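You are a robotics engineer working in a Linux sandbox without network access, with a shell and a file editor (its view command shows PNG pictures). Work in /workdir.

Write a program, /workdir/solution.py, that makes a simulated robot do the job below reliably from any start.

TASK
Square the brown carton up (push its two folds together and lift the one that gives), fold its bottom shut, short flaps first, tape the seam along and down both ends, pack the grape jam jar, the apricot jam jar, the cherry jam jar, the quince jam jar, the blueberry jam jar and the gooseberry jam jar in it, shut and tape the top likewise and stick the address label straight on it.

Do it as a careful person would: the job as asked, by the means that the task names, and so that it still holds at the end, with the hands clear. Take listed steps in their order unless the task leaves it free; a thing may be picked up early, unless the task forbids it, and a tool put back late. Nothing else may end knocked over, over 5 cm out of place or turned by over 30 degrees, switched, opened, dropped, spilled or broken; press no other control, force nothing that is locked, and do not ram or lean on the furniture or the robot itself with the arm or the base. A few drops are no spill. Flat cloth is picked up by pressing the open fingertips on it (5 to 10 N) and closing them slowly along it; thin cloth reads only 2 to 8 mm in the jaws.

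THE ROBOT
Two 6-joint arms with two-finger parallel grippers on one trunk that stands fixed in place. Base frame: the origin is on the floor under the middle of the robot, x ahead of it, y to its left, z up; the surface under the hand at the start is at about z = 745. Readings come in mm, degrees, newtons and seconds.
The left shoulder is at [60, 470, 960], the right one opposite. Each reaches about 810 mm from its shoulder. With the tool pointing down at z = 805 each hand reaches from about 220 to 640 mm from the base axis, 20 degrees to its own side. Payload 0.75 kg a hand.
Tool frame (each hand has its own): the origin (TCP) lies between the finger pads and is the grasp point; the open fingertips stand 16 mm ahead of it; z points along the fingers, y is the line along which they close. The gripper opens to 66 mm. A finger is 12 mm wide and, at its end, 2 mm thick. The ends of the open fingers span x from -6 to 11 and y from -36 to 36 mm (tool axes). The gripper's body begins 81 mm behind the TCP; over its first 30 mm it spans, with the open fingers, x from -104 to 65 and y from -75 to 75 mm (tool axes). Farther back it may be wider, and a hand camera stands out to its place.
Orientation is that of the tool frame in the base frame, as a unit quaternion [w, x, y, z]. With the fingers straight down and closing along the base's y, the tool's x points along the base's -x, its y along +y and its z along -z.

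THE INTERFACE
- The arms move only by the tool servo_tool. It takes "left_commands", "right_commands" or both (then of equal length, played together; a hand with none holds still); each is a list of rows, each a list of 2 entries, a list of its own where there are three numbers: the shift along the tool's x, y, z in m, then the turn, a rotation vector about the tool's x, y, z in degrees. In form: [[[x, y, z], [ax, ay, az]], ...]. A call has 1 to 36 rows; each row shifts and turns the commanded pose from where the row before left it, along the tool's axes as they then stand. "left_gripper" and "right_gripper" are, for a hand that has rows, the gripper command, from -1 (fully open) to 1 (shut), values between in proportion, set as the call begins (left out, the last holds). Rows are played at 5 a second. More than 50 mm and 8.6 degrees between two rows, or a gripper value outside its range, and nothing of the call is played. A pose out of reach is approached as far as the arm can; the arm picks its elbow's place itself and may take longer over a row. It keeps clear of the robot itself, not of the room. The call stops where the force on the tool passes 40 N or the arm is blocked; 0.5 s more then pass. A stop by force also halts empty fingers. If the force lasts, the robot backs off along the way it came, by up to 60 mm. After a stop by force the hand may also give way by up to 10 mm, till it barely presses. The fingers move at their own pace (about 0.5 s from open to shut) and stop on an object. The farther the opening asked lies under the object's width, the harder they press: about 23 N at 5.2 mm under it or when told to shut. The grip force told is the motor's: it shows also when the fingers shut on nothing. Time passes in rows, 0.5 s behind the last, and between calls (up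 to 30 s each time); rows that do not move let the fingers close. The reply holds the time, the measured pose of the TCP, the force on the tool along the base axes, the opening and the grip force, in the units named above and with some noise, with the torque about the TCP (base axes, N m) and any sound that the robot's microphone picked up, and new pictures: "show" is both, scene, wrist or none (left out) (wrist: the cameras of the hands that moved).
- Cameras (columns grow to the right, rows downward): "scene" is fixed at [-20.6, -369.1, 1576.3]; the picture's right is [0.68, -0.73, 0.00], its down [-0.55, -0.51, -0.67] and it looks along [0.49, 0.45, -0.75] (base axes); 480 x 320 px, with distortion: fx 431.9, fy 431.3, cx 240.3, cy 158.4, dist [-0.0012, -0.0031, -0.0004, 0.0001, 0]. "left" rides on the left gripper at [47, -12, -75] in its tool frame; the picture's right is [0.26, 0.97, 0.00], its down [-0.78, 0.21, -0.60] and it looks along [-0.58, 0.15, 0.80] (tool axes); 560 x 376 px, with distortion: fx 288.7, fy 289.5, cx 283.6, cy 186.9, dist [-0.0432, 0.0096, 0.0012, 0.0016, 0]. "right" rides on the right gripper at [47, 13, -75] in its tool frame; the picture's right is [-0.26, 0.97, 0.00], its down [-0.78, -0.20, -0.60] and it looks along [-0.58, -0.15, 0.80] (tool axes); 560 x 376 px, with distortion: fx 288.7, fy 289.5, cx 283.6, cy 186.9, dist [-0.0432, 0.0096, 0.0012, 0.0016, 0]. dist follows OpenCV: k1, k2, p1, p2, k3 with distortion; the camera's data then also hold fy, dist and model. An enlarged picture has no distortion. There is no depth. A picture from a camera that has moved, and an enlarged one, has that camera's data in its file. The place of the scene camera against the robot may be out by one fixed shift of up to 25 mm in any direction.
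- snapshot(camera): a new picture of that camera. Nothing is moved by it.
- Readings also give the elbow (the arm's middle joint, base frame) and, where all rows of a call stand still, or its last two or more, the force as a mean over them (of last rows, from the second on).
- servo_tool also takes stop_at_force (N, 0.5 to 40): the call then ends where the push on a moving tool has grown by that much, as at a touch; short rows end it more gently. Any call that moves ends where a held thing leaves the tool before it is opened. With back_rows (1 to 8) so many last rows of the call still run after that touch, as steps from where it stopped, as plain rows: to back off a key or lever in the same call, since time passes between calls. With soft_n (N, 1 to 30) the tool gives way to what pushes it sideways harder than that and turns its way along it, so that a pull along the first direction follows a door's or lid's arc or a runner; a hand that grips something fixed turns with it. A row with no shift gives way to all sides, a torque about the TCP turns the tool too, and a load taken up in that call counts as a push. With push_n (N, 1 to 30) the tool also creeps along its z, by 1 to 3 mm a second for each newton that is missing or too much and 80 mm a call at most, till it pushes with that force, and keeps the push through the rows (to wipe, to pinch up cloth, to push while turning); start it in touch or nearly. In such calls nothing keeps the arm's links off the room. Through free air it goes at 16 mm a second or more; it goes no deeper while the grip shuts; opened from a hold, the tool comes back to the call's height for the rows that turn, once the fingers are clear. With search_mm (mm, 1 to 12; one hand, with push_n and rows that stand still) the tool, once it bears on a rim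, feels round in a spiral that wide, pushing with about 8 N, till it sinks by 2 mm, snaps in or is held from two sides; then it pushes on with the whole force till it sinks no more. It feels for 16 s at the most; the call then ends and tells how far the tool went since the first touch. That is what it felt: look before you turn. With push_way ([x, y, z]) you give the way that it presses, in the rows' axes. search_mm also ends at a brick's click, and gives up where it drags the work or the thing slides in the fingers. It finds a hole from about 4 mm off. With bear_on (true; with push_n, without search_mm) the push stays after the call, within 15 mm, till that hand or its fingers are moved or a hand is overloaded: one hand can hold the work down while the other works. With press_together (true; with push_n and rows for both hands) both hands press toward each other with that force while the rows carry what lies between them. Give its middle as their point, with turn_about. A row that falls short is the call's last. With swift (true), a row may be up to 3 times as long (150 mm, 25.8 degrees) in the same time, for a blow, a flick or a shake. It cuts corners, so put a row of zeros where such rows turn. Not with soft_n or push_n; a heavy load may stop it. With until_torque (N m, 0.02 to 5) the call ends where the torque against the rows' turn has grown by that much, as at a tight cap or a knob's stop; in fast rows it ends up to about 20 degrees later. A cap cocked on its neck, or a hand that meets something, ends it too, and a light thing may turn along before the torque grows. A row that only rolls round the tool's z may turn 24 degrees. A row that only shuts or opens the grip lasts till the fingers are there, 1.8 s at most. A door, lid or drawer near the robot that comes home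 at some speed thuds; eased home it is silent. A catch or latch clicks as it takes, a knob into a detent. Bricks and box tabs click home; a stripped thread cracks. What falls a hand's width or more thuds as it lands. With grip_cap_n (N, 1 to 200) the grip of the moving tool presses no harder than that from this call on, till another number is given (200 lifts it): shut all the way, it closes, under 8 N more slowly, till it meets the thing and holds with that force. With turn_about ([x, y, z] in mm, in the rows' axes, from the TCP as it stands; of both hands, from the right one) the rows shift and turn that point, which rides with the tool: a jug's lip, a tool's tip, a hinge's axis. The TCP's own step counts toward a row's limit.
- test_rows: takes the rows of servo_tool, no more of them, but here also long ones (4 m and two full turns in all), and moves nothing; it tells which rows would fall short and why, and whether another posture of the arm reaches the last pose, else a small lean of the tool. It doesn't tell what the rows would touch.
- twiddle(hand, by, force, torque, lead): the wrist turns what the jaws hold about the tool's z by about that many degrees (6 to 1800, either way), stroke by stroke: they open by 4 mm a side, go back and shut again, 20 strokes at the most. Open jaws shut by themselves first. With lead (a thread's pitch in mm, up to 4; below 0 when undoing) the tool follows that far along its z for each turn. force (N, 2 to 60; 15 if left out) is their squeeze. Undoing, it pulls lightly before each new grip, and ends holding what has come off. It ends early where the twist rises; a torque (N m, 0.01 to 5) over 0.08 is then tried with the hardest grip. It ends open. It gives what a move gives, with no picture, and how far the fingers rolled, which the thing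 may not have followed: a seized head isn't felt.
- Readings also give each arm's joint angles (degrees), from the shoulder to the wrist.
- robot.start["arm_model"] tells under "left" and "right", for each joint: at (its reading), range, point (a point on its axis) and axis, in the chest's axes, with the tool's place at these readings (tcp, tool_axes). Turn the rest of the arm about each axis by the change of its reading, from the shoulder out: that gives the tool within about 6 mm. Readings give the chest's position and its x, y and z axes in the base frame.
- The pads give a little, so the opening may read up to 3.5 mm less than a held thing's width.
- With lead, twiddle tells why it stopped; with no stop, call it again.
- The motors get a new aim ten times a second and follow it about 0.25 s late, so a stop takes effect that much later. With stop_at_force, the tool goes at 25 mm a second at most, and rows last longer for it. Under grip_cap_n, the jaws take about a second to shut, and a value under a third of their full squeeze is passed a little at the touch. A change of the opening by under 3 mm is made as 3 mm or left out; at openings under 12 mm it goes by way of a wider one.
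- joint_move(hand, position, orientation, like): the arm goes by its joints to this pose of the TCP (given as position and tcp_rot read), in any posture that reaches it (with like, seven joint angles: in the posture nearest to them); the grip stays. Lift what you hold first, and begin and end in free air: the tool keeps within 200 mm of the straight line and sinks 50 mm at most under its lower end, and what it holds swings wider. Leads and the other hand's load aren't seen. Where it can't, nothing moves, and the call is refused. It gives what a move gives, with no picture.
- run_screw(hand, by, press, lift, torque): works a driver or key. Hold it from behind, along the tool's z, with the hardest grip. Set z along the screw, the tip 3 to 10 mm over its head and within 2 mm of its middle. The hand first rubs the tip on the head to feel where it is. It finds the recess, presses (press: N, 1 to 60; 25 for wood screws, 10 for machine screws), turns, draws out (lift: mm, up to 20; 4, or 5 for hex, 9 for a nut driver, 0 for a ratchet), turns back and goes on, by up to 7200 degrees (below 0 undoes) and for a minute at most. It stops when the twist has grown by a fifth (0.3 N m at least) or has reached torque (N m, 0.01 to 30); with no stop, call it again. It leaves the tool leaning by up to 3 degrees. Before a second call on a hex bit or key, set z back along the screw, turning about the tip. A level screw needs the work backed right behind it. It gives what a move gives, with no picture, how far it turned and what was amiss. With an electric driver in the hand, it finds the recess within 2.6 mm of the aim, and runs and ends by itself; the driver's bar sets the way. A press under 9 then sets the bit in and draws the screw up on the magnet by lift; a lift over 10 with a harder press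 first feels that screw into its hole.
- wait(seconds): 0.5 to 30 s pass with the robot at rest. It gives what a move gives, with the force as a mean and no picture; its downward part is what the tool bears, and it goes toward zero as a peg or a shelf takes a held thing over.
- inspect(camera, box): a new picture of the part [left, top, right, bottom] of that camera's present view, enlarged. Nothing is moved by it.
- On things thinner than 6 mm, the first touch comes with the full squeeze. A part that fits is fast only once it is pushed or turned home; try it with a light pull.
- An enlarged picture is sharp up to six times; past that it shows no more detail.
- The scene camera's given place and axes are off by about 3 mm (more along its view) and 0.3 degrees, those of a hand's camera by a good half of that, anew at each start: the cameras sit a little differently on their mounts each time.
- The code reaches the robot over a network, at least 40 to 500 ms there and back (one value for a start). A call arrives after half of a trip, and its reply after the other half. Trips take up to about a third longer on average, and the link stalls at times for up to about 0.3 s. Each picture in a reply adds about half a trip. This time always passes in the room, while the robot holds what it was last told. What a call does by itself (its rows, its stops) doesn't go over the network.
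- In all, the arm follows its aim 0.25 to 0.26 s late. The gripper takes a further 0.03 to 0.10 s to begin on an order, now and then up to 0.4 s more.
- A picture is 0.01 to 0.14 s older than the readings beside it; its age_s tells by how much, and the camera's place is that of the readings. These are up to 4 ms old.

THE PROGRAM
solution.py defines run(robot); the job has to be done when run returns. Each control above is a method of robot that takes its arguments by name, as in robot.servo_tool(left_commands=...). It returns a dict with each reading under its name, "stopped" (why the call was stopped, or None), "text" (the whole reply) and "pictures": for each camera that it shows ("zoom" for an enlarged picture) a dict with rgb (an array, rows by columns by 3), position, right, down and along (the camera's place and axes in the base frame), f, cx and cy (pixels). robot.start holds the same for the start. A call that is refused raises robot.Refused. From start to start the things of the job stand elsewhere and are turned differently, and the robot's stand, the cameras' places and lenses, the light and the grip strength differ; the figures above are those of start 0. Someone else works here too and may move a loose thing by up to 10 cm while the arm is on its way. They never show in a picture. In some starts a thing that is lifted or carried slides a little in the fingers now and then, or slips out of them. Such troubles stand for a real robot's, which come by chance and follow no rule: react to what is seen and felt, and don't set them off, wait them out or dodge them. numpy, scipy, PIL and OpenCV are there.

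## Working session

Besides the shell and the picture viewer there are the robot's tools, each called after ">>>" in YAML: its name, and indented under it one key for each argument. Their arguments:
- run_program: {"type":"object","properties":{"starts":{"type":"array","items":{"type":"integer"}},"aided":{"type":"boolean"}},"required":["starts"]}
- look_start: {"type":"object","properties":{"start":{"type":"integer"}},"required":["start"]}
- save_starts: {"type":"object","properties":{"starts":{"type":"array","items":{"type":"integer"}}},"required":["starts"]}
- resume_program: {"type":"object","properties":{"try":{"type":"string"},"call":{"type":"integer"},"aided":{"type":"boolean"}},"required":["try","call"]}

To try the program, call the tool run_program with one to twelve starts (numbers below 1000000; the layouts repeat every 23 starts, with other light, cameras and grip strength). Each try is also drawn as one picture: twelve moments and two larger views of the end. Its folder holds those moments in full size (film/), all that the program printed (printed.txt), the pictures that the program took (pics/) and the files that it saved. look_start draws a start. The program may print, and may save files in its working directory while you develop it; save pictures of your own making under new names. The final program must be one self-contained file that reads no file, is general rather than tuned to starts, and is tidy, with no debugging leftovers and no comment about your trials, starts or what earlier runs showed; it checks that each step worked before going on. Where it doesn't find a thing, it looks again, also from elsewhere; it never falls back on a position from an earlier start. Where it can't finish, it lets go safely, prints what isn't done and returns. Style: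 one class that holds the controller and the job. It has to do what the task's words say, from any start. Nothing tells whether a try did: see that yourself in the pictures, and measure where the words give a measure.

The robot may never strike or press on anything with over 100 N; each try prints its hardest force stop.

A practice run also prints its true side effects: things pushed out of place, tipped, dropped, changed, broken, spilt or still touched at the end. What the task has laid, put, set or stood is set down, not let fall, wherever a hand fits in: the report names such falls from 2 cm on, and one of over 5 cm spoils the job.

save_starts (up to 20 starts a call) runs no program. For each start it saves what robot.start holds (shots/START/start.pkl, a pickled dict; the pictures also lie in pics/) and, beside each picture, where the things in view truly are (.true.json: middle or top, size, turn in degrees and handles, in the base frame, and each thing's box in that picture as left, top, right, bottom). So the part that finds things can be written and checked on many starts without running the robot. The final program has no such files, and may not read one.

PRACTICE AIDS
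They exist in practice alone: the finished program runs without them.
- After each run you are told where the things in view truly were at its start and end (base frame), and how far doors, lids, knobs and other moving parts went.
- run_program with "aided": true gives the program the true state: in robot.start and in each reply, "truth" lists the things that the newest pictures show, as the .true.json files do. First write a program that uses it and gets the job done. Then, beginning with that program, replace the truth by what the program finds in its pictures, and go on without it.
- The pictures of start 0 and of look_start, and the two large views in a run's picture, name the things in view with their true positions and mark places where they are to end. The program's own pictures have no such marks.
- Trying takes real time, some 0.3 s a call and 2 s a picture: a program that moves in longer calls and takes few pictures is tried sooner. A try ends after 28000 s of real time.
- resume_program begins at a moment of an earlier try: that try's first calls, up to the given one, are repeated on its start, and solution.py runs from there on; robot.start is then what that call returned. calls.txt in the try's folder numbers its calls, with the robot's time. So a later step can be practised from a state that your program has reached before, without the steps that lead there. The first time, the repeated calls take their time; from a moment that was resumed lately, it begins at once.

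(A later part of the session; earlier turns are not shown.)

```bash
cd /workdir; cat p5_job.py | sed -n 1,420p
```

```text
    # ------------------------------------------------------------------ setting the carton up

    def site(self, points, x, y, enough=40):
        """How good the best place near this one is, where the points that belong to it keep clear of everything, and it."""
        places = [(x + dx, y + dy) for dx in range(-10, 21, 5) for dy in range(-120, 36, 5)]
        return max((min(gaps(points(place), self.fixed()).min(), enough) - 0.2 * np.linalg.norm(place - vec(x, y)), place)
                   for place in places)

    def at_work(self, state):
        """The carton upright where both hands have room to work on it, and the right arm can run the gun along it."""
        def placed(place):
            return changed(state, place, WORK_YAW + place[1] / 10, 0)

        def points(place):
            return np.r_[outline(placed(place)), skin([block((-135, -32, 0), (140, 32, 60), *carton_pose(placed(place)))])]

        return placed(self.site(points, 335, 10, 14)[1])

    def opening(self, state):
        """The side from which a hand hooks the flat in this state, its poses and the pinning hand's, and how well they suit."""
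        def planned(side):
            hooks, pins = HANDS[::side]
            hook, hook_room = self.choose(hooks, partial(hooking, side), product((-35, -15), (45, 55, 65)),
                                          [(state, 0, 10), (state, 0), (state, 40), (state, 90)])
            if min(hook_room, room) < -10:
                return side, None, None, min(hook_room, room) - 20
            pin, pin_room = self.choose(pins, partial(pinning, side, state),
                                        product((47, 44, 41, 37), (0, -10, 10, -20, 20, -30, 30, 45), (1, -1)),
                                        [(145, 30), (140, 0), (104, 0)], self.fixed() + [rising], 0)
            return side, hook, pin, min(room, hook_room, pin_room)

        room = 2 * gaps(outline(state), self.fixed()).min()
        rising = block((-170, -112, 70), (170, 112, 140), ground(state)[0], rot(EZ, state[2]))
        return max(map(planned, (1, -1)), key=lambda found: found[-1])

    def lay_out(self):
        """Slide the flat to where both hands can work on it, its folds near and far."""
        def score(state):
            value = self.opening(state)[-1]
            return min(value, self.standing_up(changed(state, skew=39), upright)[1]) if value > -15 else value

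        upright = self.standing(39)
        places = [changed(self.box, vec(x, y) + 170 * heading(yaw)[:2], yaw)
                  for x, y, yaw in product((198, 212), range(-95, 96, 10), range(-15, 16, 5))]
        places.sort(key=lambda state: abs(abs(state[1]) - 55) + 3 * abs(state[2] - 4 * np.sign(state[1]))
                    + abs(state[0] - 368) + 0.3 * abs(state[1] - self.box[1]))
        goal, value = best(places, score, enough=8)
        for slides in range(7):
            self.note("GOAL", goal[:3], round(value))
            room = score(self.box) if abs(wrap(self.box[2])) < 20 else -99
            if room > min(3, value - 3) - 1.5 * slides:
                return
            if not self.slide(goal):
                if room > -8:
                    return
                places = [state for state in places if abs(state - goal).max() > 12]
                goal, value = best(places, score, enough=8)
        raise RuntimeError("the flat carton won't slide into place")

    def way_to_slide(self, goal):
        """Search for a way to slide the flat to the goal; gives the first grip on it and the states that it passes."""
        start, cell = self.box, vec(14, 14, 8)
        target = np.r_[goal[:2] - start[:2], wrap(goal[2] - start[2])] / cell
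        grips = [(facing, left, right) for facing in (0, 90, 180, 270) for left in range(-70, 136, 34)
                 for right in (left, left - 34, left + 34) if max(abs(left), abs(right)) < (136 if facing % 180 else 75)]

        def state(node):
            return start + np.r_[cell * node, np.zeros(10)]

        @cache
        def free(node):
            return gaps(outline(state(node)), self.fixed()).min()

        @cache
        def fits(node, hand, facing, along):
            return best((-1, 1), lambda roll: self.suits(hand, [squeezing(hand, facing, along, roll, state(node), 6)])[0])[1]

        def room(node, grip):
            if free(node) < min(3, free((0, 0, 0))) or sin(state(node)[2] + grip[0]) < 0.1:
                return -99
            return min(max(free(node), 0), *[fits(node, hand, grip[0], along) for hand, along in zip(HANDS, grip[1:])])

        queue, seen = [(0, 0, (((0, 0, 0), grip),)) for grip in grips], set()
        while queue and len(seen) < 30000:
            _, cost, way = heappop(queue)
            node, grip = way[-1]
            if way[-1] in seen or seen.add(way[-1]) or room(node, grip) < -4:
                continue
            if abs(node - target).max() <= 0.5:
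                leg = [state(node) for node, _ in takewhile(lambda part: part[1] == way[0][1], way)]
                self.note("WAY", len(seen), round(cost), [(state(n)[:3].round().tolist(), g) for (n, g), (_, h) in zip(way, way[1:] + ((0, 0),)) if g != h])
                return way[0][1], leg[1:] + [goal] * (len(leg) == len(way))
            cost += max(0, 8 - room(node, grip)) / 3 + abs(grip[1] - grip[2]) / 200
            moves = [(tuple(a + b for a, b in zip(node, by)), grip, np.linalg.norm(by))
                     for by in product((-1, 0, 1), repeat=3)]
            for near, other, length in moves + [(node, other, 6) for other in grips if node != (0, 0, 0)]:
                heappush(queue, (cost + length + 3 * np.linalg.norm(near - target), cost + length, (*way, (near, other))))
        return None, []

    def slide(self, goal):
        """Squeeze the flat between both hands, and slide it as far toward the goal as one grip allows, if any does."""
        start, (grip, path) = self.box, self.way_to_slide(goal)
        for count in range(len(path), 0, -1):
            path = path[:count]
            found = [self.choose(hand, partial(squeezing, hand, grip[0], along), [(-1,), (1,)],
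                                 [(state, 6) for state in (start, *path)]) for hand, along in zip(HANDS, grip[1:])]
            if min(value for _, value in found) > -6:
                break
        else:
            return False
        hands = {hand: maker for hand, (maker, _) in zip(HANDS, found)}
        self.go_both(hands, [(start, 10, 40), (path[-1],)])
        self.confirm()

        def squeeze(state, force):
            return {hand: SIDE[hand] * force * heading(state[2] + grip[0]) for hand in HANDS}

        self.move_both(hands, (start, 9, 12), (start, 9), grip=66, step=8)
        self.move_both(hands, (start, -2), step=2, pushes=squeeze(start, 7))
        self.move_both(hands, *[(state, -2) for state in path], step=8, pushes=squeeze(path[-1], 7))
        self.move_both(hands, (path[-1], 8), step=3, pushes=squeeze(start, 0))
        self.move_both(hands, (path[-1], 15, 50))
        self.find_carton(path[-1], start)
        return True

    def open_up(self):
        """Pin the flat's lower side down, push the far fold against the pin and lift it."""
        self.lay_out()
        flat, (_, u, v) = self.box, ground(self.box)
        side, hooking_at, pin = self.opening(flat)[:3]
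        (hooks, pins), pull, hook = HANDS[::side], unit(u + 0.28 * side * v), partial(hooking_at, flat)
        self.go(pins, pin(145, 30), pin(104, 0))
        self.go(hooks, moved(hook(0, 10), 40 * EZ), hook(90))
        self.confirm()
        self.move(pins, pin(140, 8), grip=0)
        self.move(pins, pin(140, -7), step=2)
        level = self.lag(pins)[2] - 7
        self.note("table", round(level, 1))
        self.move(pins, pin(140, level + 5.5), pin(126, level + 5.5), step=2)
        self.settle(pins, 1)
        self.move(pins, pin(114, level + 5.5), pin(111, level + 3), pin(108, level - 1), step=2)
        self.note("landed", round(self.lag(pins)[2] - 1, 1))
        self.move(pins, pin(108, level + 2), push=-10 * EZ)
        hook = partial(hooking_at, self.confirm(hooks))
        self.move(hooks, moved(hook(0, 10), 12 * EZ), hook(0, 10), step=4, grip=66)
        self.move(hooks, hook(0), step=3, push=-4 * pull)
        self.move(hooks, hook(6), hook(12), step=4)
        self.note_state()
        self.move(pins, pin(104, level + 2), step=3, push=4 * side * v - 10 * EZ)
        self.play({hand: [self.aim(hand)] * 3 for hand in HANDS}, pushes={pins: 5 * pull - 25 * EZ, hooks: -10 * pull})
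        self.move(hooks, hook(18, 0, 136), hook(25, 0, 136), step=4)
        self.note_state()
        self.move(hooks, *[hook(angle, 3, 130) for angle in range(30, 91, 5)], step=12)
        self.note_state()
        self.move(hooks, *[hook(angle, 3, 130) for angle in range(85, 34, -5)], hook(35, 25), step=15, push=0 * EZ)
        self.move(pins, pin(104, level + 10), pin(145, 30), push=0 * EZ)
        self.find_carton(changed(flat, flat[:2] - 15 * u[:2], skew=39), flat)
        if self.box[4] < 20:
            raise RuntimeError("the carton stays flat")

    def standing(self, skew):
        """The tube upright with its folds left and right, where it has room to swing as it lands and to be squeezed."""
        def sited(line):
            tube, *squeezed = [carton(0, 0, line - diagonal(angle)[1], 0, angle) for angle in (skew, 90, 135)]
            points = outline(*squeezed, *[changed(tube, swing * ground(tube)[2][:2]) for swing in (-35, 0, 35)])
            value, place = self.site(lambda place: points + vec(*place, 0), 345, 40, 30)
            return value - 0.3 * abs(line - 90), changed(tube, place)

        return max(map(sited, (90, 80, 100, 72)), key=lambda found: found[0])[1]

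    def standing_up(self, lying, end):
        """The right hand's poses that stand the lying tube up, and how well they suit."""
        option, value = best(product((-65, -80), (0, -15, 15), (25, 35), (1, -1)),
                             lambda o: self.suits("right", carrying(lying, end, 90, 2, *o))[0])
        return option and carrying(lying, end, 90, 2, *option), value

    def pinch(self, hand):
        if not 0.8 < self.grip(hand, 0) < 9:
            raise RuntimeError("the jaws missed the flap")

    def carry(self, hand, poses, end):
        """Take the carton by a flap and set it down in another state."""
        if not poses:
            raise RuntimeError(f"the {hand} hand can't reach the flap")
        self.go(hand, *poses)
        self.confirm()
        self.move(hand, poses[1], step=15, grip=66)
        self.pinch(hand)
        self.way_back[hand] = partial(self.retrace, hand, poses[1:-1])
        self.move(hand, *poses[2:-2])
        self.release(hand)
        self.move(hand, poses[-2], step=3)
        self.shift(hand, max(0, self.lag(hand)[2] - 5) * EZ)
        self.note_state()
        self.grip(hand, 30)
        self.move(hand, poses[-1])
        self.find_carton(end, self.box)

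    def turn_to(self, place, yaw):
        """Lift the upright carton a little by a long flap, and set it down at this place and yaw, or halfway there."""
        start = self.box
        turns = sorted((wrap(yaw - start[2]), wrap(yaw + 180 - start[2])), key=abs)
        options = [(hand, changed(start, place, start[2] + share * turn), 35, flap, along, lean, 0, roll)
                   for share in (1, 0.5) for turn in turns if abs(turn) < 125 for lean in (0, 15, -15)
                   for along in (0, -40, 40) for hand in HANDS for flap in (2, 0) for roll in (1, -1)]
        (hand, *option), _ = best(options, lambda o: self.suits(o[0], carrying(start, *o[1:]))[0], 6)
        self.note("TURN", hand, option[0][:3], option[1:], round(_))
        self.carry(hand, carrying(start, *option), option[0])

    def square_up(self):
        """Squeeze the two folds toward each other, farther each time, until the tube springs back square.

        Half-open jaws centre the folds; a sharp fold would jam deep in them, so it is pushed with narrow ones.
        """
        def room(hand):
            poses = [cradling(hand, self.box, *key) for key in ((self.box[4], 70), (self.box[4],), (150,))]
            return self.suits(hand, poses)[0]

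        farthest = 142
        for _ in range(8):
            tube, skew = self.box, self.box[4]
            if skew > 85:
                return
            if abs(fold_line(tube) - 90) > 25 or min(map(room, HANDS)) < -5:
                upright = self.standing(skew)
                self.turn_to(upright[:2], upright[2])
                continue
            hands = {hand: partial(cradling, hand, tube) for hand in HANDS}
            width, end = (26, farthest) if skew > 57 else (np.interp(skew, (28, 52), (8, 15)), 108)
            self.go_both(hands, [(skew, 70), (skew,), (150,)])
            self.confirm()
            self.move_both(hands, (skew, 10), grip=60, step=15)
            self.move_both(hands, (skew, 7), grip=26)
            self.move_both(hands, (skew, 9, width), step=5)
            self.move_both(hands, (skew, 9, width), grip=width)
            self.move_both(hands, (skew, 0, width), step=4)
            self.move_both(hands, *[(angle, -4, width) for angle in np.linspace(skew, end, 12)], step=10)
            self.note_state()
            self.call("wait", seconds=6)
            self.move_both(hands, *[(angle, 0, width) for angle in np.linspace(end, skew, 8)], (skew, 30), step=10)
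            sprung = 65 if end < farthest else 90
            self.find_carton(changed(tube, yaw=tube[2] + diagonal(skew)[1] - diagonal(sprung)[1], skew=sprung), tube)
            farthest += 5 * (skew > 57)
        raise RuntimeError("the carton won't stay square")

    def clasp(self, hands, path, steps):
        """Take the carton between both hands by its end walls, and let it go again; the path's keys are for `tipping`."""
        self.go_both(hands, path)
        self.confirm()
        legs = [(path[1:2], 12, 0), (path[2:3], 2, 7), *[(path[a:b], step, 7) for a, b, step in steps],
                (path[-2:-1], 1, 0), (path[-1:], 12, 0)]
        for keys, step, force in legs:
            self.move_both(hands, *keys, step=step, grip=66,
                           pushes={hand: -SIDE[hand] * force * heading(keys[0][1]) for hand in HANDS})
            self.note_state()

    def shove(self, place, yaw):
        """Slide the upright carton between both hands to this place and yaw, or part of the way."""
        M = self.upright()[0] + 10 * EZ
        way = np.r_[place - M[:2], 0, wrap(yaw - self.box[2])]

        def keys(share, swing):
            points = [(M + t * way[:3], self.box[2] + t * way[3], swing) for t in np.linspace(0, share, 5)]
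            (start, *first), (end, *last) = points[0], points[-1]
            return [(start + 40 * EZ, *first, 35), (start, *first, 8), *[(*point, 0) for point in points],
                    (end, *last, 5), (end + 40 * EZ, *last, 35)]

        def planned(*option):
            return {hand: self.choose(hand, partial(tipping, hand), [(1,), (-1,)], keys(*option)) for hand in HANDS}

        option, value = best(product((1, 0.5), (0, -20, 20, -40, 40)),
                             lambda option: min(found[1] for found in planned(*option).values()), 3)
        self.note("SHOVE", way, option, round(value))
        if value < -8:
            raise RuntimeError("the hands have no room round the carton")
        self.clasp({hand: found[0] for hand, found in planned(*option).items()}, keys(*option), [(3, 7, 5)])
        self.find_carton(changed(self.box, M[:2] + option[0] * way[:2], self.box[2] + option[0] * way[3]), self.box)

    def centre(self, loaded=False, slack=1.7):
        """Bring the upright carton to where both hands and the tape gun have room."""
        for _ in range(3):
            goal, light = self.at_work(self.box), not loaded and max(self.box[5], self.box[7]) < 15
            off = max(np.linalg.norm(self.box[:2] - goal[:2]) / 11, abs(wrap(2 * (self.box[2] - goal[2]))) / 4)
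            if off < slack:
                return
            (self.turn_to if light else self.shove)(goal[:2], goal[2])

    def set_up(self):
        """From whatever state the flat carton has got to, make it a square tube that stands on its flaps."""
        if self.box[4] < 20:
            self.open_up()
        if self.box[3] > 45:
            upright = self.standing(self.box[4])
            poses, value = self.standing_up(self.box, upright)
            self.note("STAND", upright[:3], round(value))
            self.carry("right", poses if value > -8 else None, upright)
        if self.box[3] > 45:
            raise RuntimeError("the carton doesn't stand")
        self.square_up()
        self.centre(slack=1)

    # ------------------------------------------------------------------ flaps

    def upright(self):
        """The upright carton's middle, and the ways along it (away from the robot) and across it."""
        if abs(wrap(self.box[2] - WORK_YAW)) > 90:
            self.box = np.r_[self.box[:2], wrap(self.box[2] + 180), self.box[3:5],
                             np.roll(self.box[5:].reshape(2, 4), 2, 1).ravel()]
        return carton_pose(self.box)[0], *ground(self.box)[1:]

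    def roll_flap(self, flap, farthest, rest):
        """Take a flap in the jaws, roll it to an angle and let it go at another; unlike a push, that shifts nothing."""
        self.upright()
        first, blocks = self.box[5 + flap], self.fixed() + plates(self.box)[5 - flap % 2:8:2]

        def rolling(hand, along, lean, roll, angle, back=0):
            return backed(pinching(self.box, flap, angle, 25, along, lean, roll), back)

        def score(option):
            poses = [rolling(*option, *key) for key in ((first, 70), (first,), ((first + farthest) / 2,), (farthest,))]
            return self.suits(option[0], poses, blocks, 30)[0]

        option, value = best(product(HANDS[::1 if flap > 1 else -1], (0, 15, -15), (0, 10, -10, 20, -20), (1, -1)), score, 6)
        self.note("ROLL", option, round(value))
        hand, roll = option[0], partial(rolling, *option)
        self.go(hand, roll(first, 70), roll(farthest))
        self.confirm()
        self.move(hand, roll(first), step=15, grip=44)
        self.pinch(hand)
        self.move(hand, *map(roll, np.linspace(first, farthest, 10)), push=-6 * EZ)
        self.note_state()
        self.move(hand, *map(roll, np.linspace(farthest, rest, 4)[1:]), push=0 * EZ)
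        self.grip(hand, 30)
        self.move(hand, roll(rest - 2, 75))
        self.find_carton(changed(self.box, upper=np.where(np.arange(4) == flap, rest, self.box[5:9])))

    def crease_short_flaps(self, deepest):
        """Fold each short flap in beyond level while the other hand backs the carton, and let it spring back."""
        for flap in (0, 2, 1, 3):
            self.upright()
            if flap % 2 == 0 and self.box[5 + flap] > 18:
                self.roll_flap(flap, -35, -10)
            if flap % 2 and self.box[5 + flap] < 15:
                self.roll_flap(flap, 48, 24)
        M, u, _ = self.upright()
        first = {"left": self.box[8], "right": self.box[6]}
        options = list(product((20, 30), (0, 10, -10, 20, -20, 30, -30), (1, -1)))
        hands = {hand: self.plan(hand, partial(folding, M, -SIDE[hand] * u, False, 44, 0), options,
                                 [(first[hand], 95, 18), (0, 15), (45, 50), (90, 50), (deepest, 50)]) for hand in HANDS}
        for hand in HANDS:
            self.go(hand, hands[hand](first[hand], 95, 18), hands[hand](90, 50))
        self.confirm()
        self.play({hand: line(self.aim(hand), [hands[hand](first[hand], 55, out) for out in (18, 4)], 12)
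                   for hand in HANDS}, dict.fromkeys(HANDS, 44))
        for hand in HANDS:
            sweep = [hands[hand](angle, 54) for angle in np.linspace(first[hand], deepest, 9)]
            self.move(hand, *sweep, *sweep[:1:-1], step=12)
        self.move_both(hands, (20, 95, 10))
        self.find_carton(changed(self.box, upper=(self.box[5], 55, self.box[7], 55)))
        if min(self.box[6], self.box[8]) < 30:
            raise RuntimeError("a short flap stays up")

    def hold_short_flaps(self):
        """The open right hand holds both short flaps down, one under each finger; returns its pose over them."""
        M, u, v = self.upright()
        left = partial(folding, M, u, False, 0, 20, 35, 0, 1)
        right = partial(folding, M, -u, False, 66, 15, 0, -14, -1)
        self.go("left", left(20, 85), left(90, 42))
        self.go("right", right(30, 90), right(92, 66), moved(right(92, 67), 60 * EZ))
        self.confirm()
        self.move("left", left(45, 50), left(70, 44), left(93, 42), step=12, grip=0)
        self.move("right", right(35, 55), right(45, 52), right(70, 52), right(92, 54), step=12, grip=66)
        self.move("right", moved(right(92, 69), -3 * EZ), step=5, push=-6 * EZ - 2 * u)
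        goal = self.aim("right")
        for _ in range(3):
            short = (self.measured("right")[0] - goal[0]) @ u
            if short > 2:
                self.shift("right", -0.8 * short * u, step=3)
        self.move("left", left(70, 44), left(45, 50), left(10, 95, 10), step=12)
        self.box = changed(self.box, upper=(self.box[5], 90, self.box[7], 90))
        self.note_state()
        return moved(right(92, 67), 70 * EZ)

    def start_long_flap(self, empty):
        """The left hand folds its long flap over the short ones; gives the poses by which it lets go again.

        The empty carton would slide away from a push, so there the jaws take the flap and roll it.
        """
        (M, _, v), beside = self.upright(), self.fixed() + self.other_arm("left")
        if empty:
            roll = self.plan("left", lambda along, lean, roll, angle: pinching(self.box, 2, angle, 16, along, lean, roll),
                             product((-70, -55), (55, 45), (1, -1)), [(0,), (25,), (45,)], beside)
            self.go("left", backed(roll(0), 70), roll(65))
            self.move("left", roll(0), step=15, grip=40)
            self.pinch("left")
            self.move("left", *map(roll, range(5, 46, 5)), push=-8 * EZ)
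            return [roll(55), roll(65)], [roll(55), roll(45), roll(35)], backed(roll(30), 70)
        push = self.plan("left", partial(creeping, M, -v), product((-60, -75), (50, 35, 65), (-1, 1)),
                         [(0, 95, 25), (0, 58), (48, 52), (65, 52)], beside, 0)
        self.go("left", push(0, 95, 25), push(65, 52))
        self.move("left", push(0, 62, 20), step=12, grip=0)
        self.move("left", *[push(angle, 60) for angle in (0, 8, 15, 22, 30)], push(40, 55), push(48, 52), step=8)
        return [push(65, 52)], [push(45, 55), push(25, 60)], push(10, 95, 10)

    def shut_flaps(self, empty):
        """Shut the upper flaps, short ones first; the left hand ends astride the seam and holds them."""
        fresh = (self.box[5:9] < (25, 45, 25, 45)).any()
        if fresh:
            self.crease_short_flaps(115 if empty else 106)
            above = self.hold_short_flaps()
            onward, back, away = self.start_long_flap(empty)
            self.note("LONG", self.lag("left"), self.last["left_gripper_width"])
            if np.linalg.norm(self.lag("left")) > 16 or self.last["left_gripper_width"] > 10:
                raise RuntimeError("a short flap is in the long one's way")
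            self.move("right", above, step=12, push=0 * EZ)
            self.move("left", *onward, step=8, push=-12 * EZ * empty)
            self.box = changed(self.box, upper=(self.box[5], 90, 65, 90))
            self.note_state()
        M, u, v = self.upright()
```

```bash
cd /workdir; cat p5_job.py | sed -n 420,925p
```

```text
        M, u, v = self.upright()

        def pushing(middle, side, roll, angle, radius, out=0):
            return folding(M, v, True, 0, np.interp(angle, (60, 90), (middle, -45)), 30, side, roll, angle, radius, out)

        right = self.plan("right", pushing, product((15, 0, -15), (0, 10, -10, 20, -20, 30, -30), (-1, 1)),
                          [(0, 95, 30), (0, 50), (45, 50), (90, 50)], self.fixed() + self.other_arm("right"), 0)
        self.go("right", right(0, 95, 30), right(90, 50))
        self.move("right", right(0, 60, 20), step=12, grip=0)
        self.move("right", *[right(angle, 61) for angle in (0, 8, 15, 22, 30)], right(45, 55), right(60, 52), step=8)
        self.note_state()
        self.move("right", right(75, 50), right(90, 48), step=8, push=-15 * EZ)
        self.note_state()
        if fresh:
            self.move("left", *back, step=8, push=0 * EZ)
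            self.grip("left", 30)
            self.move("left", away)
        self.box = changed(self.box, upper=(85, 90, 32, 90))
        self.note_state()

        def astride(along, side, roll, angle, radius, out=0):
            return creeping(M, -v, along, side, roll, angle, radius, out - 33, 0)

        left = self.plan("left", astride, product((-15, -25), (50, 40, 60), (-1, 1)), [(0, 100, 5), (30, 52), (90, 38)],
                         self.fixed() + self.other_arm("left"))
        self.go("left", left(0, 100, 5), left(90, 38))
        self.grip("left", 66)
        self.move("left", left(10, 55), left(30, 52), left(45, 48), left(60, 44), step=10)
        self.move("left", left(75, 41), left(90, 38), step=6, push=-25 * EZ)
        self.note_state()
        if abs(self.lag("left")[2]) > 8:
            raise RuntimeError("the flaps don't lie flat")
        self.move("right", right(70, 55), moved(right(60, 55), 60 * EZ - 50 * v), step=12, push=0 * EZ)
        self.find_carton(changed(self.box, upper=SHUT), changed(self.box, upper=(52, 85, 85, 85)), hands=["right"])
        if not is_shut(self.box):
            raise RuntimeError("a flap has sprung open")

    # ------------------------------------------------------------------ tape

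    def holding_gun(self, place, axes, spot=np.zeros(3)):
        """The right hand's pose that has this spot of the gun at the place, and the gun's axes so."""
        point, R = seat_of(self.seat)
        return place + axes @ (point - spot), axes @ R

    def resting_gun(self, place, height=0, nose=0):
        """The pose that holds the gun at or above a place; with its nose up, the wrist keeps from going straight."""
        return self.holding_gun(vec(*place[:2], GUN_LEVEL + height), rot(EZ, place[2]) @ rot(EY, -nose))

    def taping(self, along, height, tilt, shift=0):
        """The pose that has the gun's roller so far along the seam from its middle, and so high above it."""
        M, u, _ = self.upright()
        place = M + along * u + (HINGE[0] + BOARD / 2 + height) * EZ + shift
        return self.holding_gun(place, gun_axes(rot(EZ, self.swerve) @ u, tilt), ROLLER)

    def plan_taping(self):
        """Turn the gun a little off the seam's line, if the arm can't take it round the carton otherwise."""
        def score(swerve):
            self.swerve = swerve
            return self.suits("right", [self.taping(*key) for key in TAPE_WAY], [])[0]

        swerve, value = best(sorted(range(-7, 8), key=abs), score, 0)
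        self.swerve = swerve or 0
        self.note("SWERVE", swerve, round(value))
        if value < -8:
            raise RuntimeError("the carton stands out of the tape gun's reach")

    def take_gun(self):
        """Take the tape gun by its handle, and hold it ready beyond the carton's far end."""
        yaw = self.places["tape gun"][2]
        self.find("right", "tape gun", yaw, 80 * heading(yaw) - 30 * EZ, rises=(75, 66), distances=(320, 350))
        self.seat, place = GRASP, self.places["tape gun"]
        pose = self.resting_gun(place)
        self.go("right", backed(pose, 70), pose)
        self.move("right", backed(pose, 35), grip=56)
        self.confirm_thing("right", "tape gun")
        self.settle("right", 1.5)
        self.move("right", pose, step=10)
        if not 14 < self.grip("right", 0) < 28:
            raise RuntimeError("the jaws missed the tape gun")
        self.things.pop("tape gun")
        self.gun_home = self.gun_home or tuple(place)
        self.way_back["right"] = self.put_gun
        self.bear_gun(GRASP + vec(-1, 0, 1.5))
        self.shift("right", 30 * EZ, step=6)
        self.move("right", self.resting_gun(place, 70, 18), step=12, turn=3)
        self.check_gun()
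        self.go("right", *[self.taping(*key) for key in TAPE_WAY])
        self.check_gun()

    def bear_gun(self, seat):
        point, R = seat_of(seat)
        self.seat, self.load["right"] = seat, (GUN_MASS, (GUN_CENTRE - point) @ R, (skin(GUN, 30) - point) @ R)

    def see_gun(self):
        """See how the gun sits in the jaws now."""
        seat, support = fit_seat(self.view("right"))
        self.note_seat(seat, support)
        if borne_out(support) > 0.17:
            self.bear_gun(seat)

    def check_gun(self):
        self.see_gun()
        if abs(self.seat - GRASP).max() > 9:
            raise RuntimeError("the tape gun has slid in the jaws")
        self.plan_taping()

    def put_gun(self):
        """Lay the gun back where it was first taken, or as near as the arm gets with it as it sits in the jaws."""
        def way(place):
            return [self.resting_gun(place, *key) for key in ((70, 18), (25,), (0,))]

        def score(place):
            return min(self.suits("right", way(place), [])[0], gaps(skin(bulk("tape gun", place)), self.fixed()[1:]).min() - 12)

        self.see_gun()
        place, _ = best([self.gun_home + vec(ahead, 0, turn) for ahead in (0, 18, 32) for turn in (0, 12, -12)], score, -9)
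        if np.linalg.norm((self.aim("right")[0] - way(place)[0][0])[:2]) > 20:
            self.go("right", *way(place))
            self.see_gun()
        _, above, pose = way(place)
        self.move("right", above)
        self.move("right", pose, step=4)
        self.release("right")
        self.put("tape gun", place)
        self.gun_home = None
        self.move("right", pose, pose, pose)
        self.grip("right", 56)
        self.draw_off("right")

    def run_tape(self):
        """Roll tape up the far wall, along the seam and down the near wall, and cut it there."""
        (M, u, v), (point, R) = self.upright(), seat_of(self.seat)
        spot, shift = (ROLLER - point) @ R, np.zeros(3)

        def roll(*keys, step=6, push=None):
            self.move("right", *[self.taping(*key, shift) for key in keys], step=step, turn=3, about=spot,
                      push=None if push is None else push[0] * u + push[1] * EZ)
            self.note_roller(M + 50.25 * EZ + shift, u)

        self.heard = ""
        for press in (7, 9, 11):
            roll((135, 25, -19), (135, -40, -19), step=15, push=(0, 0))
            roll((121, -40, -19), (116, -40, -19), step=3)
            shift += self.bear("right", -press * u, spot)
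            roll((116, -10, -19), step=5)
            roll((116, 4, -19), (109, 16, -19), step=4, push=(-1, 0))
            if "rip" in self.heard:
                break
            self.note("NO RIP")
        else:
            roll((135, 50, -19), push=(0, 0))
            raise RuntimeError("the tape doesn't stick to the carton")
        roll((92, 17, -19), (92, 12, -19), step=4, push=(0, 0))
        shift += self.bear("right", -12 * EZ, spot)
        roll((50, 12, -19), step=8)
        self.hold_aside(M, u, v)
        roll((-40, 12, -25), (-95, 12, -40), step=10)
        roll((-108, 12, -45), step=4, push=(-2, -8))
        roll((-122, 8, -48), (-126, -4, -51), step=4, push=(0, 0))
        roll((-122, -14, -55), (-116, -14, -55), step=2)
        shift += self.bear("right", 6 * u, spot, 6)
        roll((-116, -40, -55), step=4)
        for farther in (0, 2, 4):
            roll((-115, -42 - farther, -48), (farther / 2 - 114, -42 - farther, farther - 36))
            if "snap" in self.heard:
                break
            self.note("NO SNAP")
        roll((-126, -38, -36), push=(0, 0))
        roll((-136, -10, -36), (-140, 30, -30))
        self.note("heard", self.heard)
        self.shift("left", 60 * EZ, push=0 * EZ)
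        roll((-100, 55, -28), (0, 55, -25), (135, 50, -19), step=20)

    def hold_aside(self, M, u, v):
        """The left hand leaves the seam and holds the carton down beside it."""
        def pressing(roll, height):
            return tips_at(M + 52 * v - 15 * u + (HINGE[0] + 5 + height) * EZ, frame(slant(-v, 45), y=roll * u))

        side = self.plan("left", pressing, [(1,), (-1,)], [(50,), (0,)])
        self.move("left", *[moved(self.aim("left"), by) for by in (15 * EZ, 60 * EZ - 30 * u + 60 * v)],
                  step=12, push=0 * EZ)
        self.go("left", side(50), side(0))
        self.move("left", side(0), step=8)
        self.move("left", side(-1), side(-1), push=-25 * EZ)

    def taped(self):
        """Look at the shut carton from both ends: does tape run along the seam and down them?"""
        M, u, v = self.upright()
        top, seams, walls = M + (HINGE[0] + BOARD / 2) * EZ, [], []

        def covered(points):
            pixels = project(view, points[:, None] + vec(-50, -42, 42, 50, -10, 0, 10)[:, None] * v)
            yellow = sample(likeness(view, "card"), pixels)[..., 3]
            return np.median(yellow[:, 4:], 1) - np.median(yellow[:, :4], 1) > 0.15

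        for hand in HANDS:
            end = SIDE[hand] * u
            view = self.look(hand, top + 80 * end, yaw_of(-end) - 30 * SIDE[hand], (45, 55), (280, 240))
            self.park(hand)
            seams.append(covered(top + np.arange(-88, 89, 8)[:, None] * u))
            walls.append(covered(top + (LONG + BOARD) * end - np.arange(10, 31, 5)[:, None] * EZ).mean())
            self.note_views("taped", [view])
        self.note("  tape", np.any(seams, 0).mean(), walls)
        return np.any(seams, 0).mean() > 0.9 and min(walls) > 0.7

    def close_end(self, empty):
        """Shut the upper flaps and tape them; a strip that falls short gets another over it, up to three."""
        while not (self.strips[empty] and is_shut(self.box) and self.taped()):
            self.find_carton(self.box, *[changed(self.box, upper=SPRUNG)] * bool(is_shut(self.box)))
            if self.strips[empty] >= 3:
                if not is_shut(self.box):
                    raise RuntimeError("the tape doesn't hold the flaps")
                print("The tape may fall short of an end.")
                return
            self.centre(not empty)
            self.shut_flaps(empty)
            self.mark("shut%d" % empty)
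            self.tape_end(empty)

    def tape_end(self, empty):
        self.seat = GRASP
        self.plan_taping()
        self.persist(self.take_gun, partial(self.let_go, "right"))
        self.run_tape()
        self.strips[empty] += 1
        self.put_gun()
        self.find_carton()

    # ------------------------------------------------------------------ turning over

    def righting(self, lying):
        """A hand and its poses that stand the carton from its side on its shut end, and how well they suit."""
        end, walls = self.at_work(lying), plates(lying)[:4]

        def score(option):
            poses = carrying(lying, end, 5, 2, 0, *option[1:])
            return min(self.suits(option[0], poses, width=50)[0], self.suits(option[0], poses[:2], walls, 50)[0] + 10)

        option, value = best(product(HANDS, (30, 15, 0, -15, -30), (30, 22), (1, -1)), score)
        self.note("righting", option, round(value))
        return option and (option[0], carrying(lying, end, 5, 2, 0, *option[1:]), end), value

    def tip_over(self):
        """Lift the carton by its end walls near an upper edge, and lay it on its side as it swings round."""
        M, _, v = self.upright()
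        yaw, corner = self.box[2], M - 56 * v + 34 * EZ

        def lying(x, y, turned):
            return carton(x, y, turned, 90, 180 - self.box[4], lower=SHUT)

        def keys(x, y, turned):
            end, across = vec(x, y, TABLE + 129.5) + 34 * heading(turned + 90), heading(turned + 90)
            return [(corner + 40 * EZ, yaw, -25, 15), (corner, yaw, -25, 8), (corner, yaw, -25, 0),
                    (corner + 25 * EZ, yaw, -25, 0), (end - 80 * across + 80 * EZ, turned, -25, 0)] + [
                (end - 80 * (1 - t) * across + 80 * (1 - t**1.6) * EZ, turned, 15 - 25 * t, 0)
                for t in np.linspace(0, 1, 7)] + [(end, turned, -10, 4), (end + 50 * EZ, turned, -20, 20)]

        def planned(*place):
            return {hand: self.choose(hand, partial(tipping, hand), [(1,), (-1,)], keys(*place)) for hand in HANDS}

        def score(place):
            value = gaps(outline(lying(*place)), self.fixed()).min()
            if value > 0:
                value = min(value, *[found[1] for found in planned(*place).values()])
            return min(value, self.righting(lying(*place))[1]) if value > 0 else value - 20

        places = sorted(product((380, 365, 395, 350), range(-55, 86, 20), (-60, -50, -70, -80)),
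                        key=lambda place: abs(place[0] - 380) + abs(place[1] - M[1] - 5) + 2 * abs(place[2] + 60))
        place, value = best(places, score, enough=6)
        self.note("TIP", place, round(value))
        self.clasp({hand: found[0] for hand, found in planned(*place).items()}, keys(*place),
                   [(3, 4, 6), (4, 5, 10), (5, 12, 10)])
        self.find_carton(lying(*place), self.box)

    def turn_over(self):
        """From whatever state the carton has got to, stand it on its taped end."""
        if self.box[3] < 45 and not is_shut(self.box, lower=True):
            self.centre()
            self.tip_over()
        if self.box[3] > 45:
            found, value = self.righting(self.box)
            if value < -8:
                raise RuntimeError("no hand reaches the lying carton's flap")
            self.carry(*found)
        if self.box[3] > 45 or not is_shut(self.box, lower=True):
            raise RuntimeError("the carton hasn't turned over")

    # ------------------------------------------------------------------ packing

    def spread_flaps(self):
        """Bend the short flaps outward, to make room for the hand."""
        self.upright()

        def rolling(flap, farthest, lean, roll, share, back=0):
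            return backed(pinching(self.box, flap, -share * farthest, 29, 0, lean, roll), back)

        hands = {hand: self.plan(hand, partial(rolling, 2 - SIDE[hand]), product((55, 45), (0, -15, 15, -30, 30, -45), (1, -1)),
                                 [(0, 60), (0,), (0.5,), (1,), (0.55, 50)]) for hand in HANDS}
        self.go_both(hands, [(0, 60), (1,)])
        self.confirm()
        self.move_both(hands, (0,), grip=44)
        self.move_both(hands, (0,), (0,), (0,), grip=0)
        self.move_both(hands, *zip(np.linspace(0.1, 1, 10)), pushes=dict.fromkeys(HANDS, -3 * EZ))
        self.move_both(hands, *zip(np.linspace(0.9, 0.55, 5)), pushes=dict.fromkeys(HANDS, 0 * EZ))
        self.move_both(hands, (0.55,), (0.55,), grip=30)
        self.move_both(hands, (0.55, 55))
        self.find_carton(changed(self.box, upper=(0, -27, 0, -27)))

    def pack(self, name):
        """Lift a jar from where it stands, and stand it in its place in the carton."""
        along, across = SLOTS[JARS.index(name)]
        self.centre(name != JARS[0])
        if min(self.box[6], self.box[8]) > -15:
            self.spread_flaps()
        self.find("left", name, yaw_of(self.places[name] - self.arm["left"][1]))
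        others = self.fixed(name)

        def lid(height=0):
            M, u, v = self.upright()
            place = M + np.interp(height, (80, 170), (62 * along, 31 * along - 31)) * u + 31 * across * v
            return vec(*place[:2], TABLE + (7.5 if along else 3.5) + JAR_HEIGHT + height)

        def in_carton(pitch, lean, height):
            _, u, v = self.upright()
            return tips_at(lid(height) - 14 * EZ, rot(u, lean * across) @ rot(v, -pitch) @ frame(-EZ, x=-across * v))

        def at_jar(pitch, lean, turn, height):
            inward = (self.arm["left"][1] - self.places[name]) * (1, 1, 0)
            inward *= np.interp(height, (80, 170), (0, max(0, 1 - 520 / np.linalg.norm(inward))))
            return tips_at(self.places[name] + inward + (height - 14) * EZ, rot(EZ, turn) @ in_carton(pitch, lean, 0)[1])

        def poses(*option):
            return [*[at_jar(*option, height) for height in (45, 0, 80, 170)],
                    *[in_carton(*option[:2], height) for height in (170, 80, 0)]]

        if np.linalg.norm(self.places[name] - lid()) > 14:
            options = product((11 * along, 11 * along + 5), (10, 16, 21), sorted(range(-170, 181, 10), key=abs))
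            option, value = best(options, lambda option: self.suits("left", poses(*option), others)[0], 5)
            self.note("PACK", option, round(value))
            if value < -8:
                raise RuntimeError(f"the left hand has no room to pack the {name} jam jar")
            jar, slot = partial(at_jar, *option), partial(in_carton, *option[:2])
            self.go("left", *poses(*option))
            self.places[name] = self.confirm_thing("left", name)
            self.move("left", jar(20))
            self.settle("left")
            self.move("left", jar(0), step=8)
            if not 40 < self.grip("left", 0) < 56:
                raise RuntimeError(f"the jaws missed the {name} jam jar")
            self.load["left"] = 0.15, vec(0, 0, 30), NO_LOAD[2]
            self.way_back["left"] = partial(self.retrace, "left", poses(*option)[1:])
            self.move("left", jar(20), step=8)
            self.move("left", jar(80), jar(170), slot(170), step=30)
            self.box = self.confirm("right")
            self.move("left", slot(80))
            self.settle("left")
            self.move("left", slot(15), step=12)
            self.move("left", slot(-2), step=4)
            self.release("left")
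            self.put(name, lid())
            self.grip("left", 57)
            self.move("left", slot(80), slot(105), step=15)
            self.note_jars()
            self.confirm_thing("left", name)
            self.move("left", slot(150), step=15)
        self.things.pop(name)

    # ------------------------------------------------------------------ label

    def stick_label(self):
        """Peel the label off its feeder, lay it along the carton's top and wipe it down."""
        M, u, v = self.upright()
        self.find("right", "label", self.places["label"][2] + 20, rises=(70, 60), distances=(260, 300))
        middle, way = vec(*self.places["label"][:2], LABEL_LEVEL), heading(self.places["label"][2])

        def taking(turn, roll, along, height):
            R = frame(slant(rot(EZ, turn) @ way, 65), x=roll * np.cross(EZ, way))
            return tips_at(middle + (along - LABEL_LENGTH / 2) * way + height * EZ, R)

        def laying(turn, roll, along, height):
            R = rot(v, 5) @ rot(EZ, yaw_of(u) - yaw_of(way)) @ taking(turn, roll, 0, 0)[1]
            return tips_at(self.on_label(along, height), R)

        def wiping(lean, turn, roll, along, height):
            return tips_at(self.on_label(along, height + 2), frame(slant(rot(EZ, turn) @ -v, lean), y=roll * v))

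        def score(option):
            poses = [taking(*option, *key) for key in ((-40, 15), (13, 0), (25, 95))]
            return min(self.suits("right", poses, self.fixed("label") + plates(self.box), 30)[0],
                       self.suits("right", [laying(*option, -18, 110), laying(*option, -85, 30)], width=30)[0])

        option, value = best(product((30, 15, 0, 45, -15, 60), (1, -1)), score)
        self.note("LABEL", option, round(value))
        take, lay = partial(taking, *option), partial(laying, *option)
        wipe = self.plan("left", wiping, product((30, 20, 10), (0, 20, -20, 40), (1, -1)),
                         [(50, 110), (45, 0), (-50, 0)], width=0)
        self.go("right", take(-40, 15), take(13, 0), take(25, 95))
        self.move("right", take(-15, 3), step=10, grip=26)
        self.confirm_thing("right", "label")
        self.settle("right")
        self.move("right", take(13, 0), step=6)
        self.grip("right", 0)
        self.move("right", take(13, 15), take(16, 35), take(22, 60), take(25, 95), step=5)
        self.way_back["right"] = partial(self.retrace, "right", [take(13, 0), take(16, 35), take(25, 95)])
        self.box = self.confirm("left")
        self.go("left", wipe(50, 110), wipe(45, 0), wipe(-50, 0))
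        self.go("right", lay(-18, 110), lay(-41, 24))
        self.move("right", lay(-18, 80))
        self.release("right")
        self.move("right", *[lay(*key) for key in ((-18, 62), (-27, 50), (-36, 36), (-41, 24))], step=5)
        self.move("left", wipe(45, 12), grip=0)
        self.move("left", wipe(45, -1), step=4, push=-8 * EZ)
        self.move("left", wipe(10, -1), step=8)
        self.grip("right", 14)
        self.move("right", lay(-55, 22), lay(-85, 35), step=5)
        self.shift("right", 60 * EZ - 80 * EY)
        self.move("left", wipe(-50, -1), step=8)
        self.shift("left", 100 * EZ, push=0 * EZ)

    def on_label(self, along, height):
        """A point over the line on the carton's top along which the label is to lie."""
        M, u, v = self.upright()
        return M + along * u - 25 * v + (HINGE[0] + BOARD / 2 + height) * EZ

    def labelled(self):
        """Does the label lie on the carton's top?"""
        middle = self.on_label(0, 0)
        place, support = locate([self.view(hand) for hand in HANDS], "white", partial(label_shape, height=middle[2]),
                                vec(*middle[:2], self.box[2]), (10, 10, 6), 48, range(-30, 31, 6))
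        self.note_label(place, support)
        if borne_out(support) > 0.4 and abs(place[2] - self.box[2]) > 10:
            print("The label lies askew.")
        return borne_out(support) > 0.4

    def label(self):
        if not self.labelled():
            self.stick_label()
            self.find_carton()
            if not self.labelled():
                raise RuntimeError("the label isn't on the carton")

    # ------------------------------------------------------------------ the job

    def retrace(self, hand, poses):
        """Bring what the hand holds back along the way that it came."""
        poses = line(poses[0], poses, 10)
        here = np.argmin([np.linalg.norm(p - self.aim(hand)[0]) for p, _ in poses])
        self.move(hand, *poses[here::-1], push=0 * EZ)

    def draw_off(self, hand):
        ways = [moved(backed(self.aim(hand), back), up * EZ) for back, up in ((55, 22), (0, 55), (35, 0))]
        way, value = best(ways, lambda way: self.suits(hand, [self.aim(hand), way], [], q=self.q[hand])[0], -4)
        if value > -12:
            self.move(hand, way, step=12)

    def let_go(self, *hands):
        """Put back what the hands hold, open them, and draw them off the work."""
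        for hand in hands or HANDS:
            if hand in self.way_back:
                with suppress(RuntimeError):
                    self.shift(hand, 15 * EZ, push=0 * EZ)
                self.way_back[hand]()
                self.release(hand)
            self.grip(hand, self.last[hand + "_gripper_width"] + 25, push=0 * EZ)
            self.draw_off(hand)

    def recover(self):
        self.let_go()
        if "unseen" not in self.things:
            self.find_carton()

    def persist(self, step, recover, tries=7):
        """Do a step; after trouble, recover and try it again."""
        for attempt in range(tries):
            try:
                if attempt:
                    recover()
                return step()
            except (RuntimeError, self.robot.Refused) as trouble:
                print("Trouble:", trouble)
                self.note_trouble(trouble)
        raise RuntimeError("it failed too often")

    def steps(self):
        return [("finding the things", self.find_things),
                ("squaring the carton up", self.set_up),
                ("shutting and taping its bottom", partial(self.close_end, True)),
                ("turning it over", self.turn_over),
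                *[(f"packing the {name} jam jar", partial(self.pack, name)) for name in JARS],
                ("shutting and taping its top", partial(self.close_end, False)),
                ("sticking the label on", self.label)]

    def work(self):
        steps = self.steps()
        with suppress(RuntimeError):
            while steps:
                self.persist(steps[0][1], self.recover)
                steps.pop(0)
        for ending in [self.let_go] * bool(steps) + [partial(self.park, hand) for hand in HANDS]:
            with suppress(RuntimeError, self.robot.Refused):
                ending()
        print("Not done: " + "; ".join(name for name, _ in steps) if steps else "The parcel is done.")


def run(robot):
    Packer(robot).work()
```

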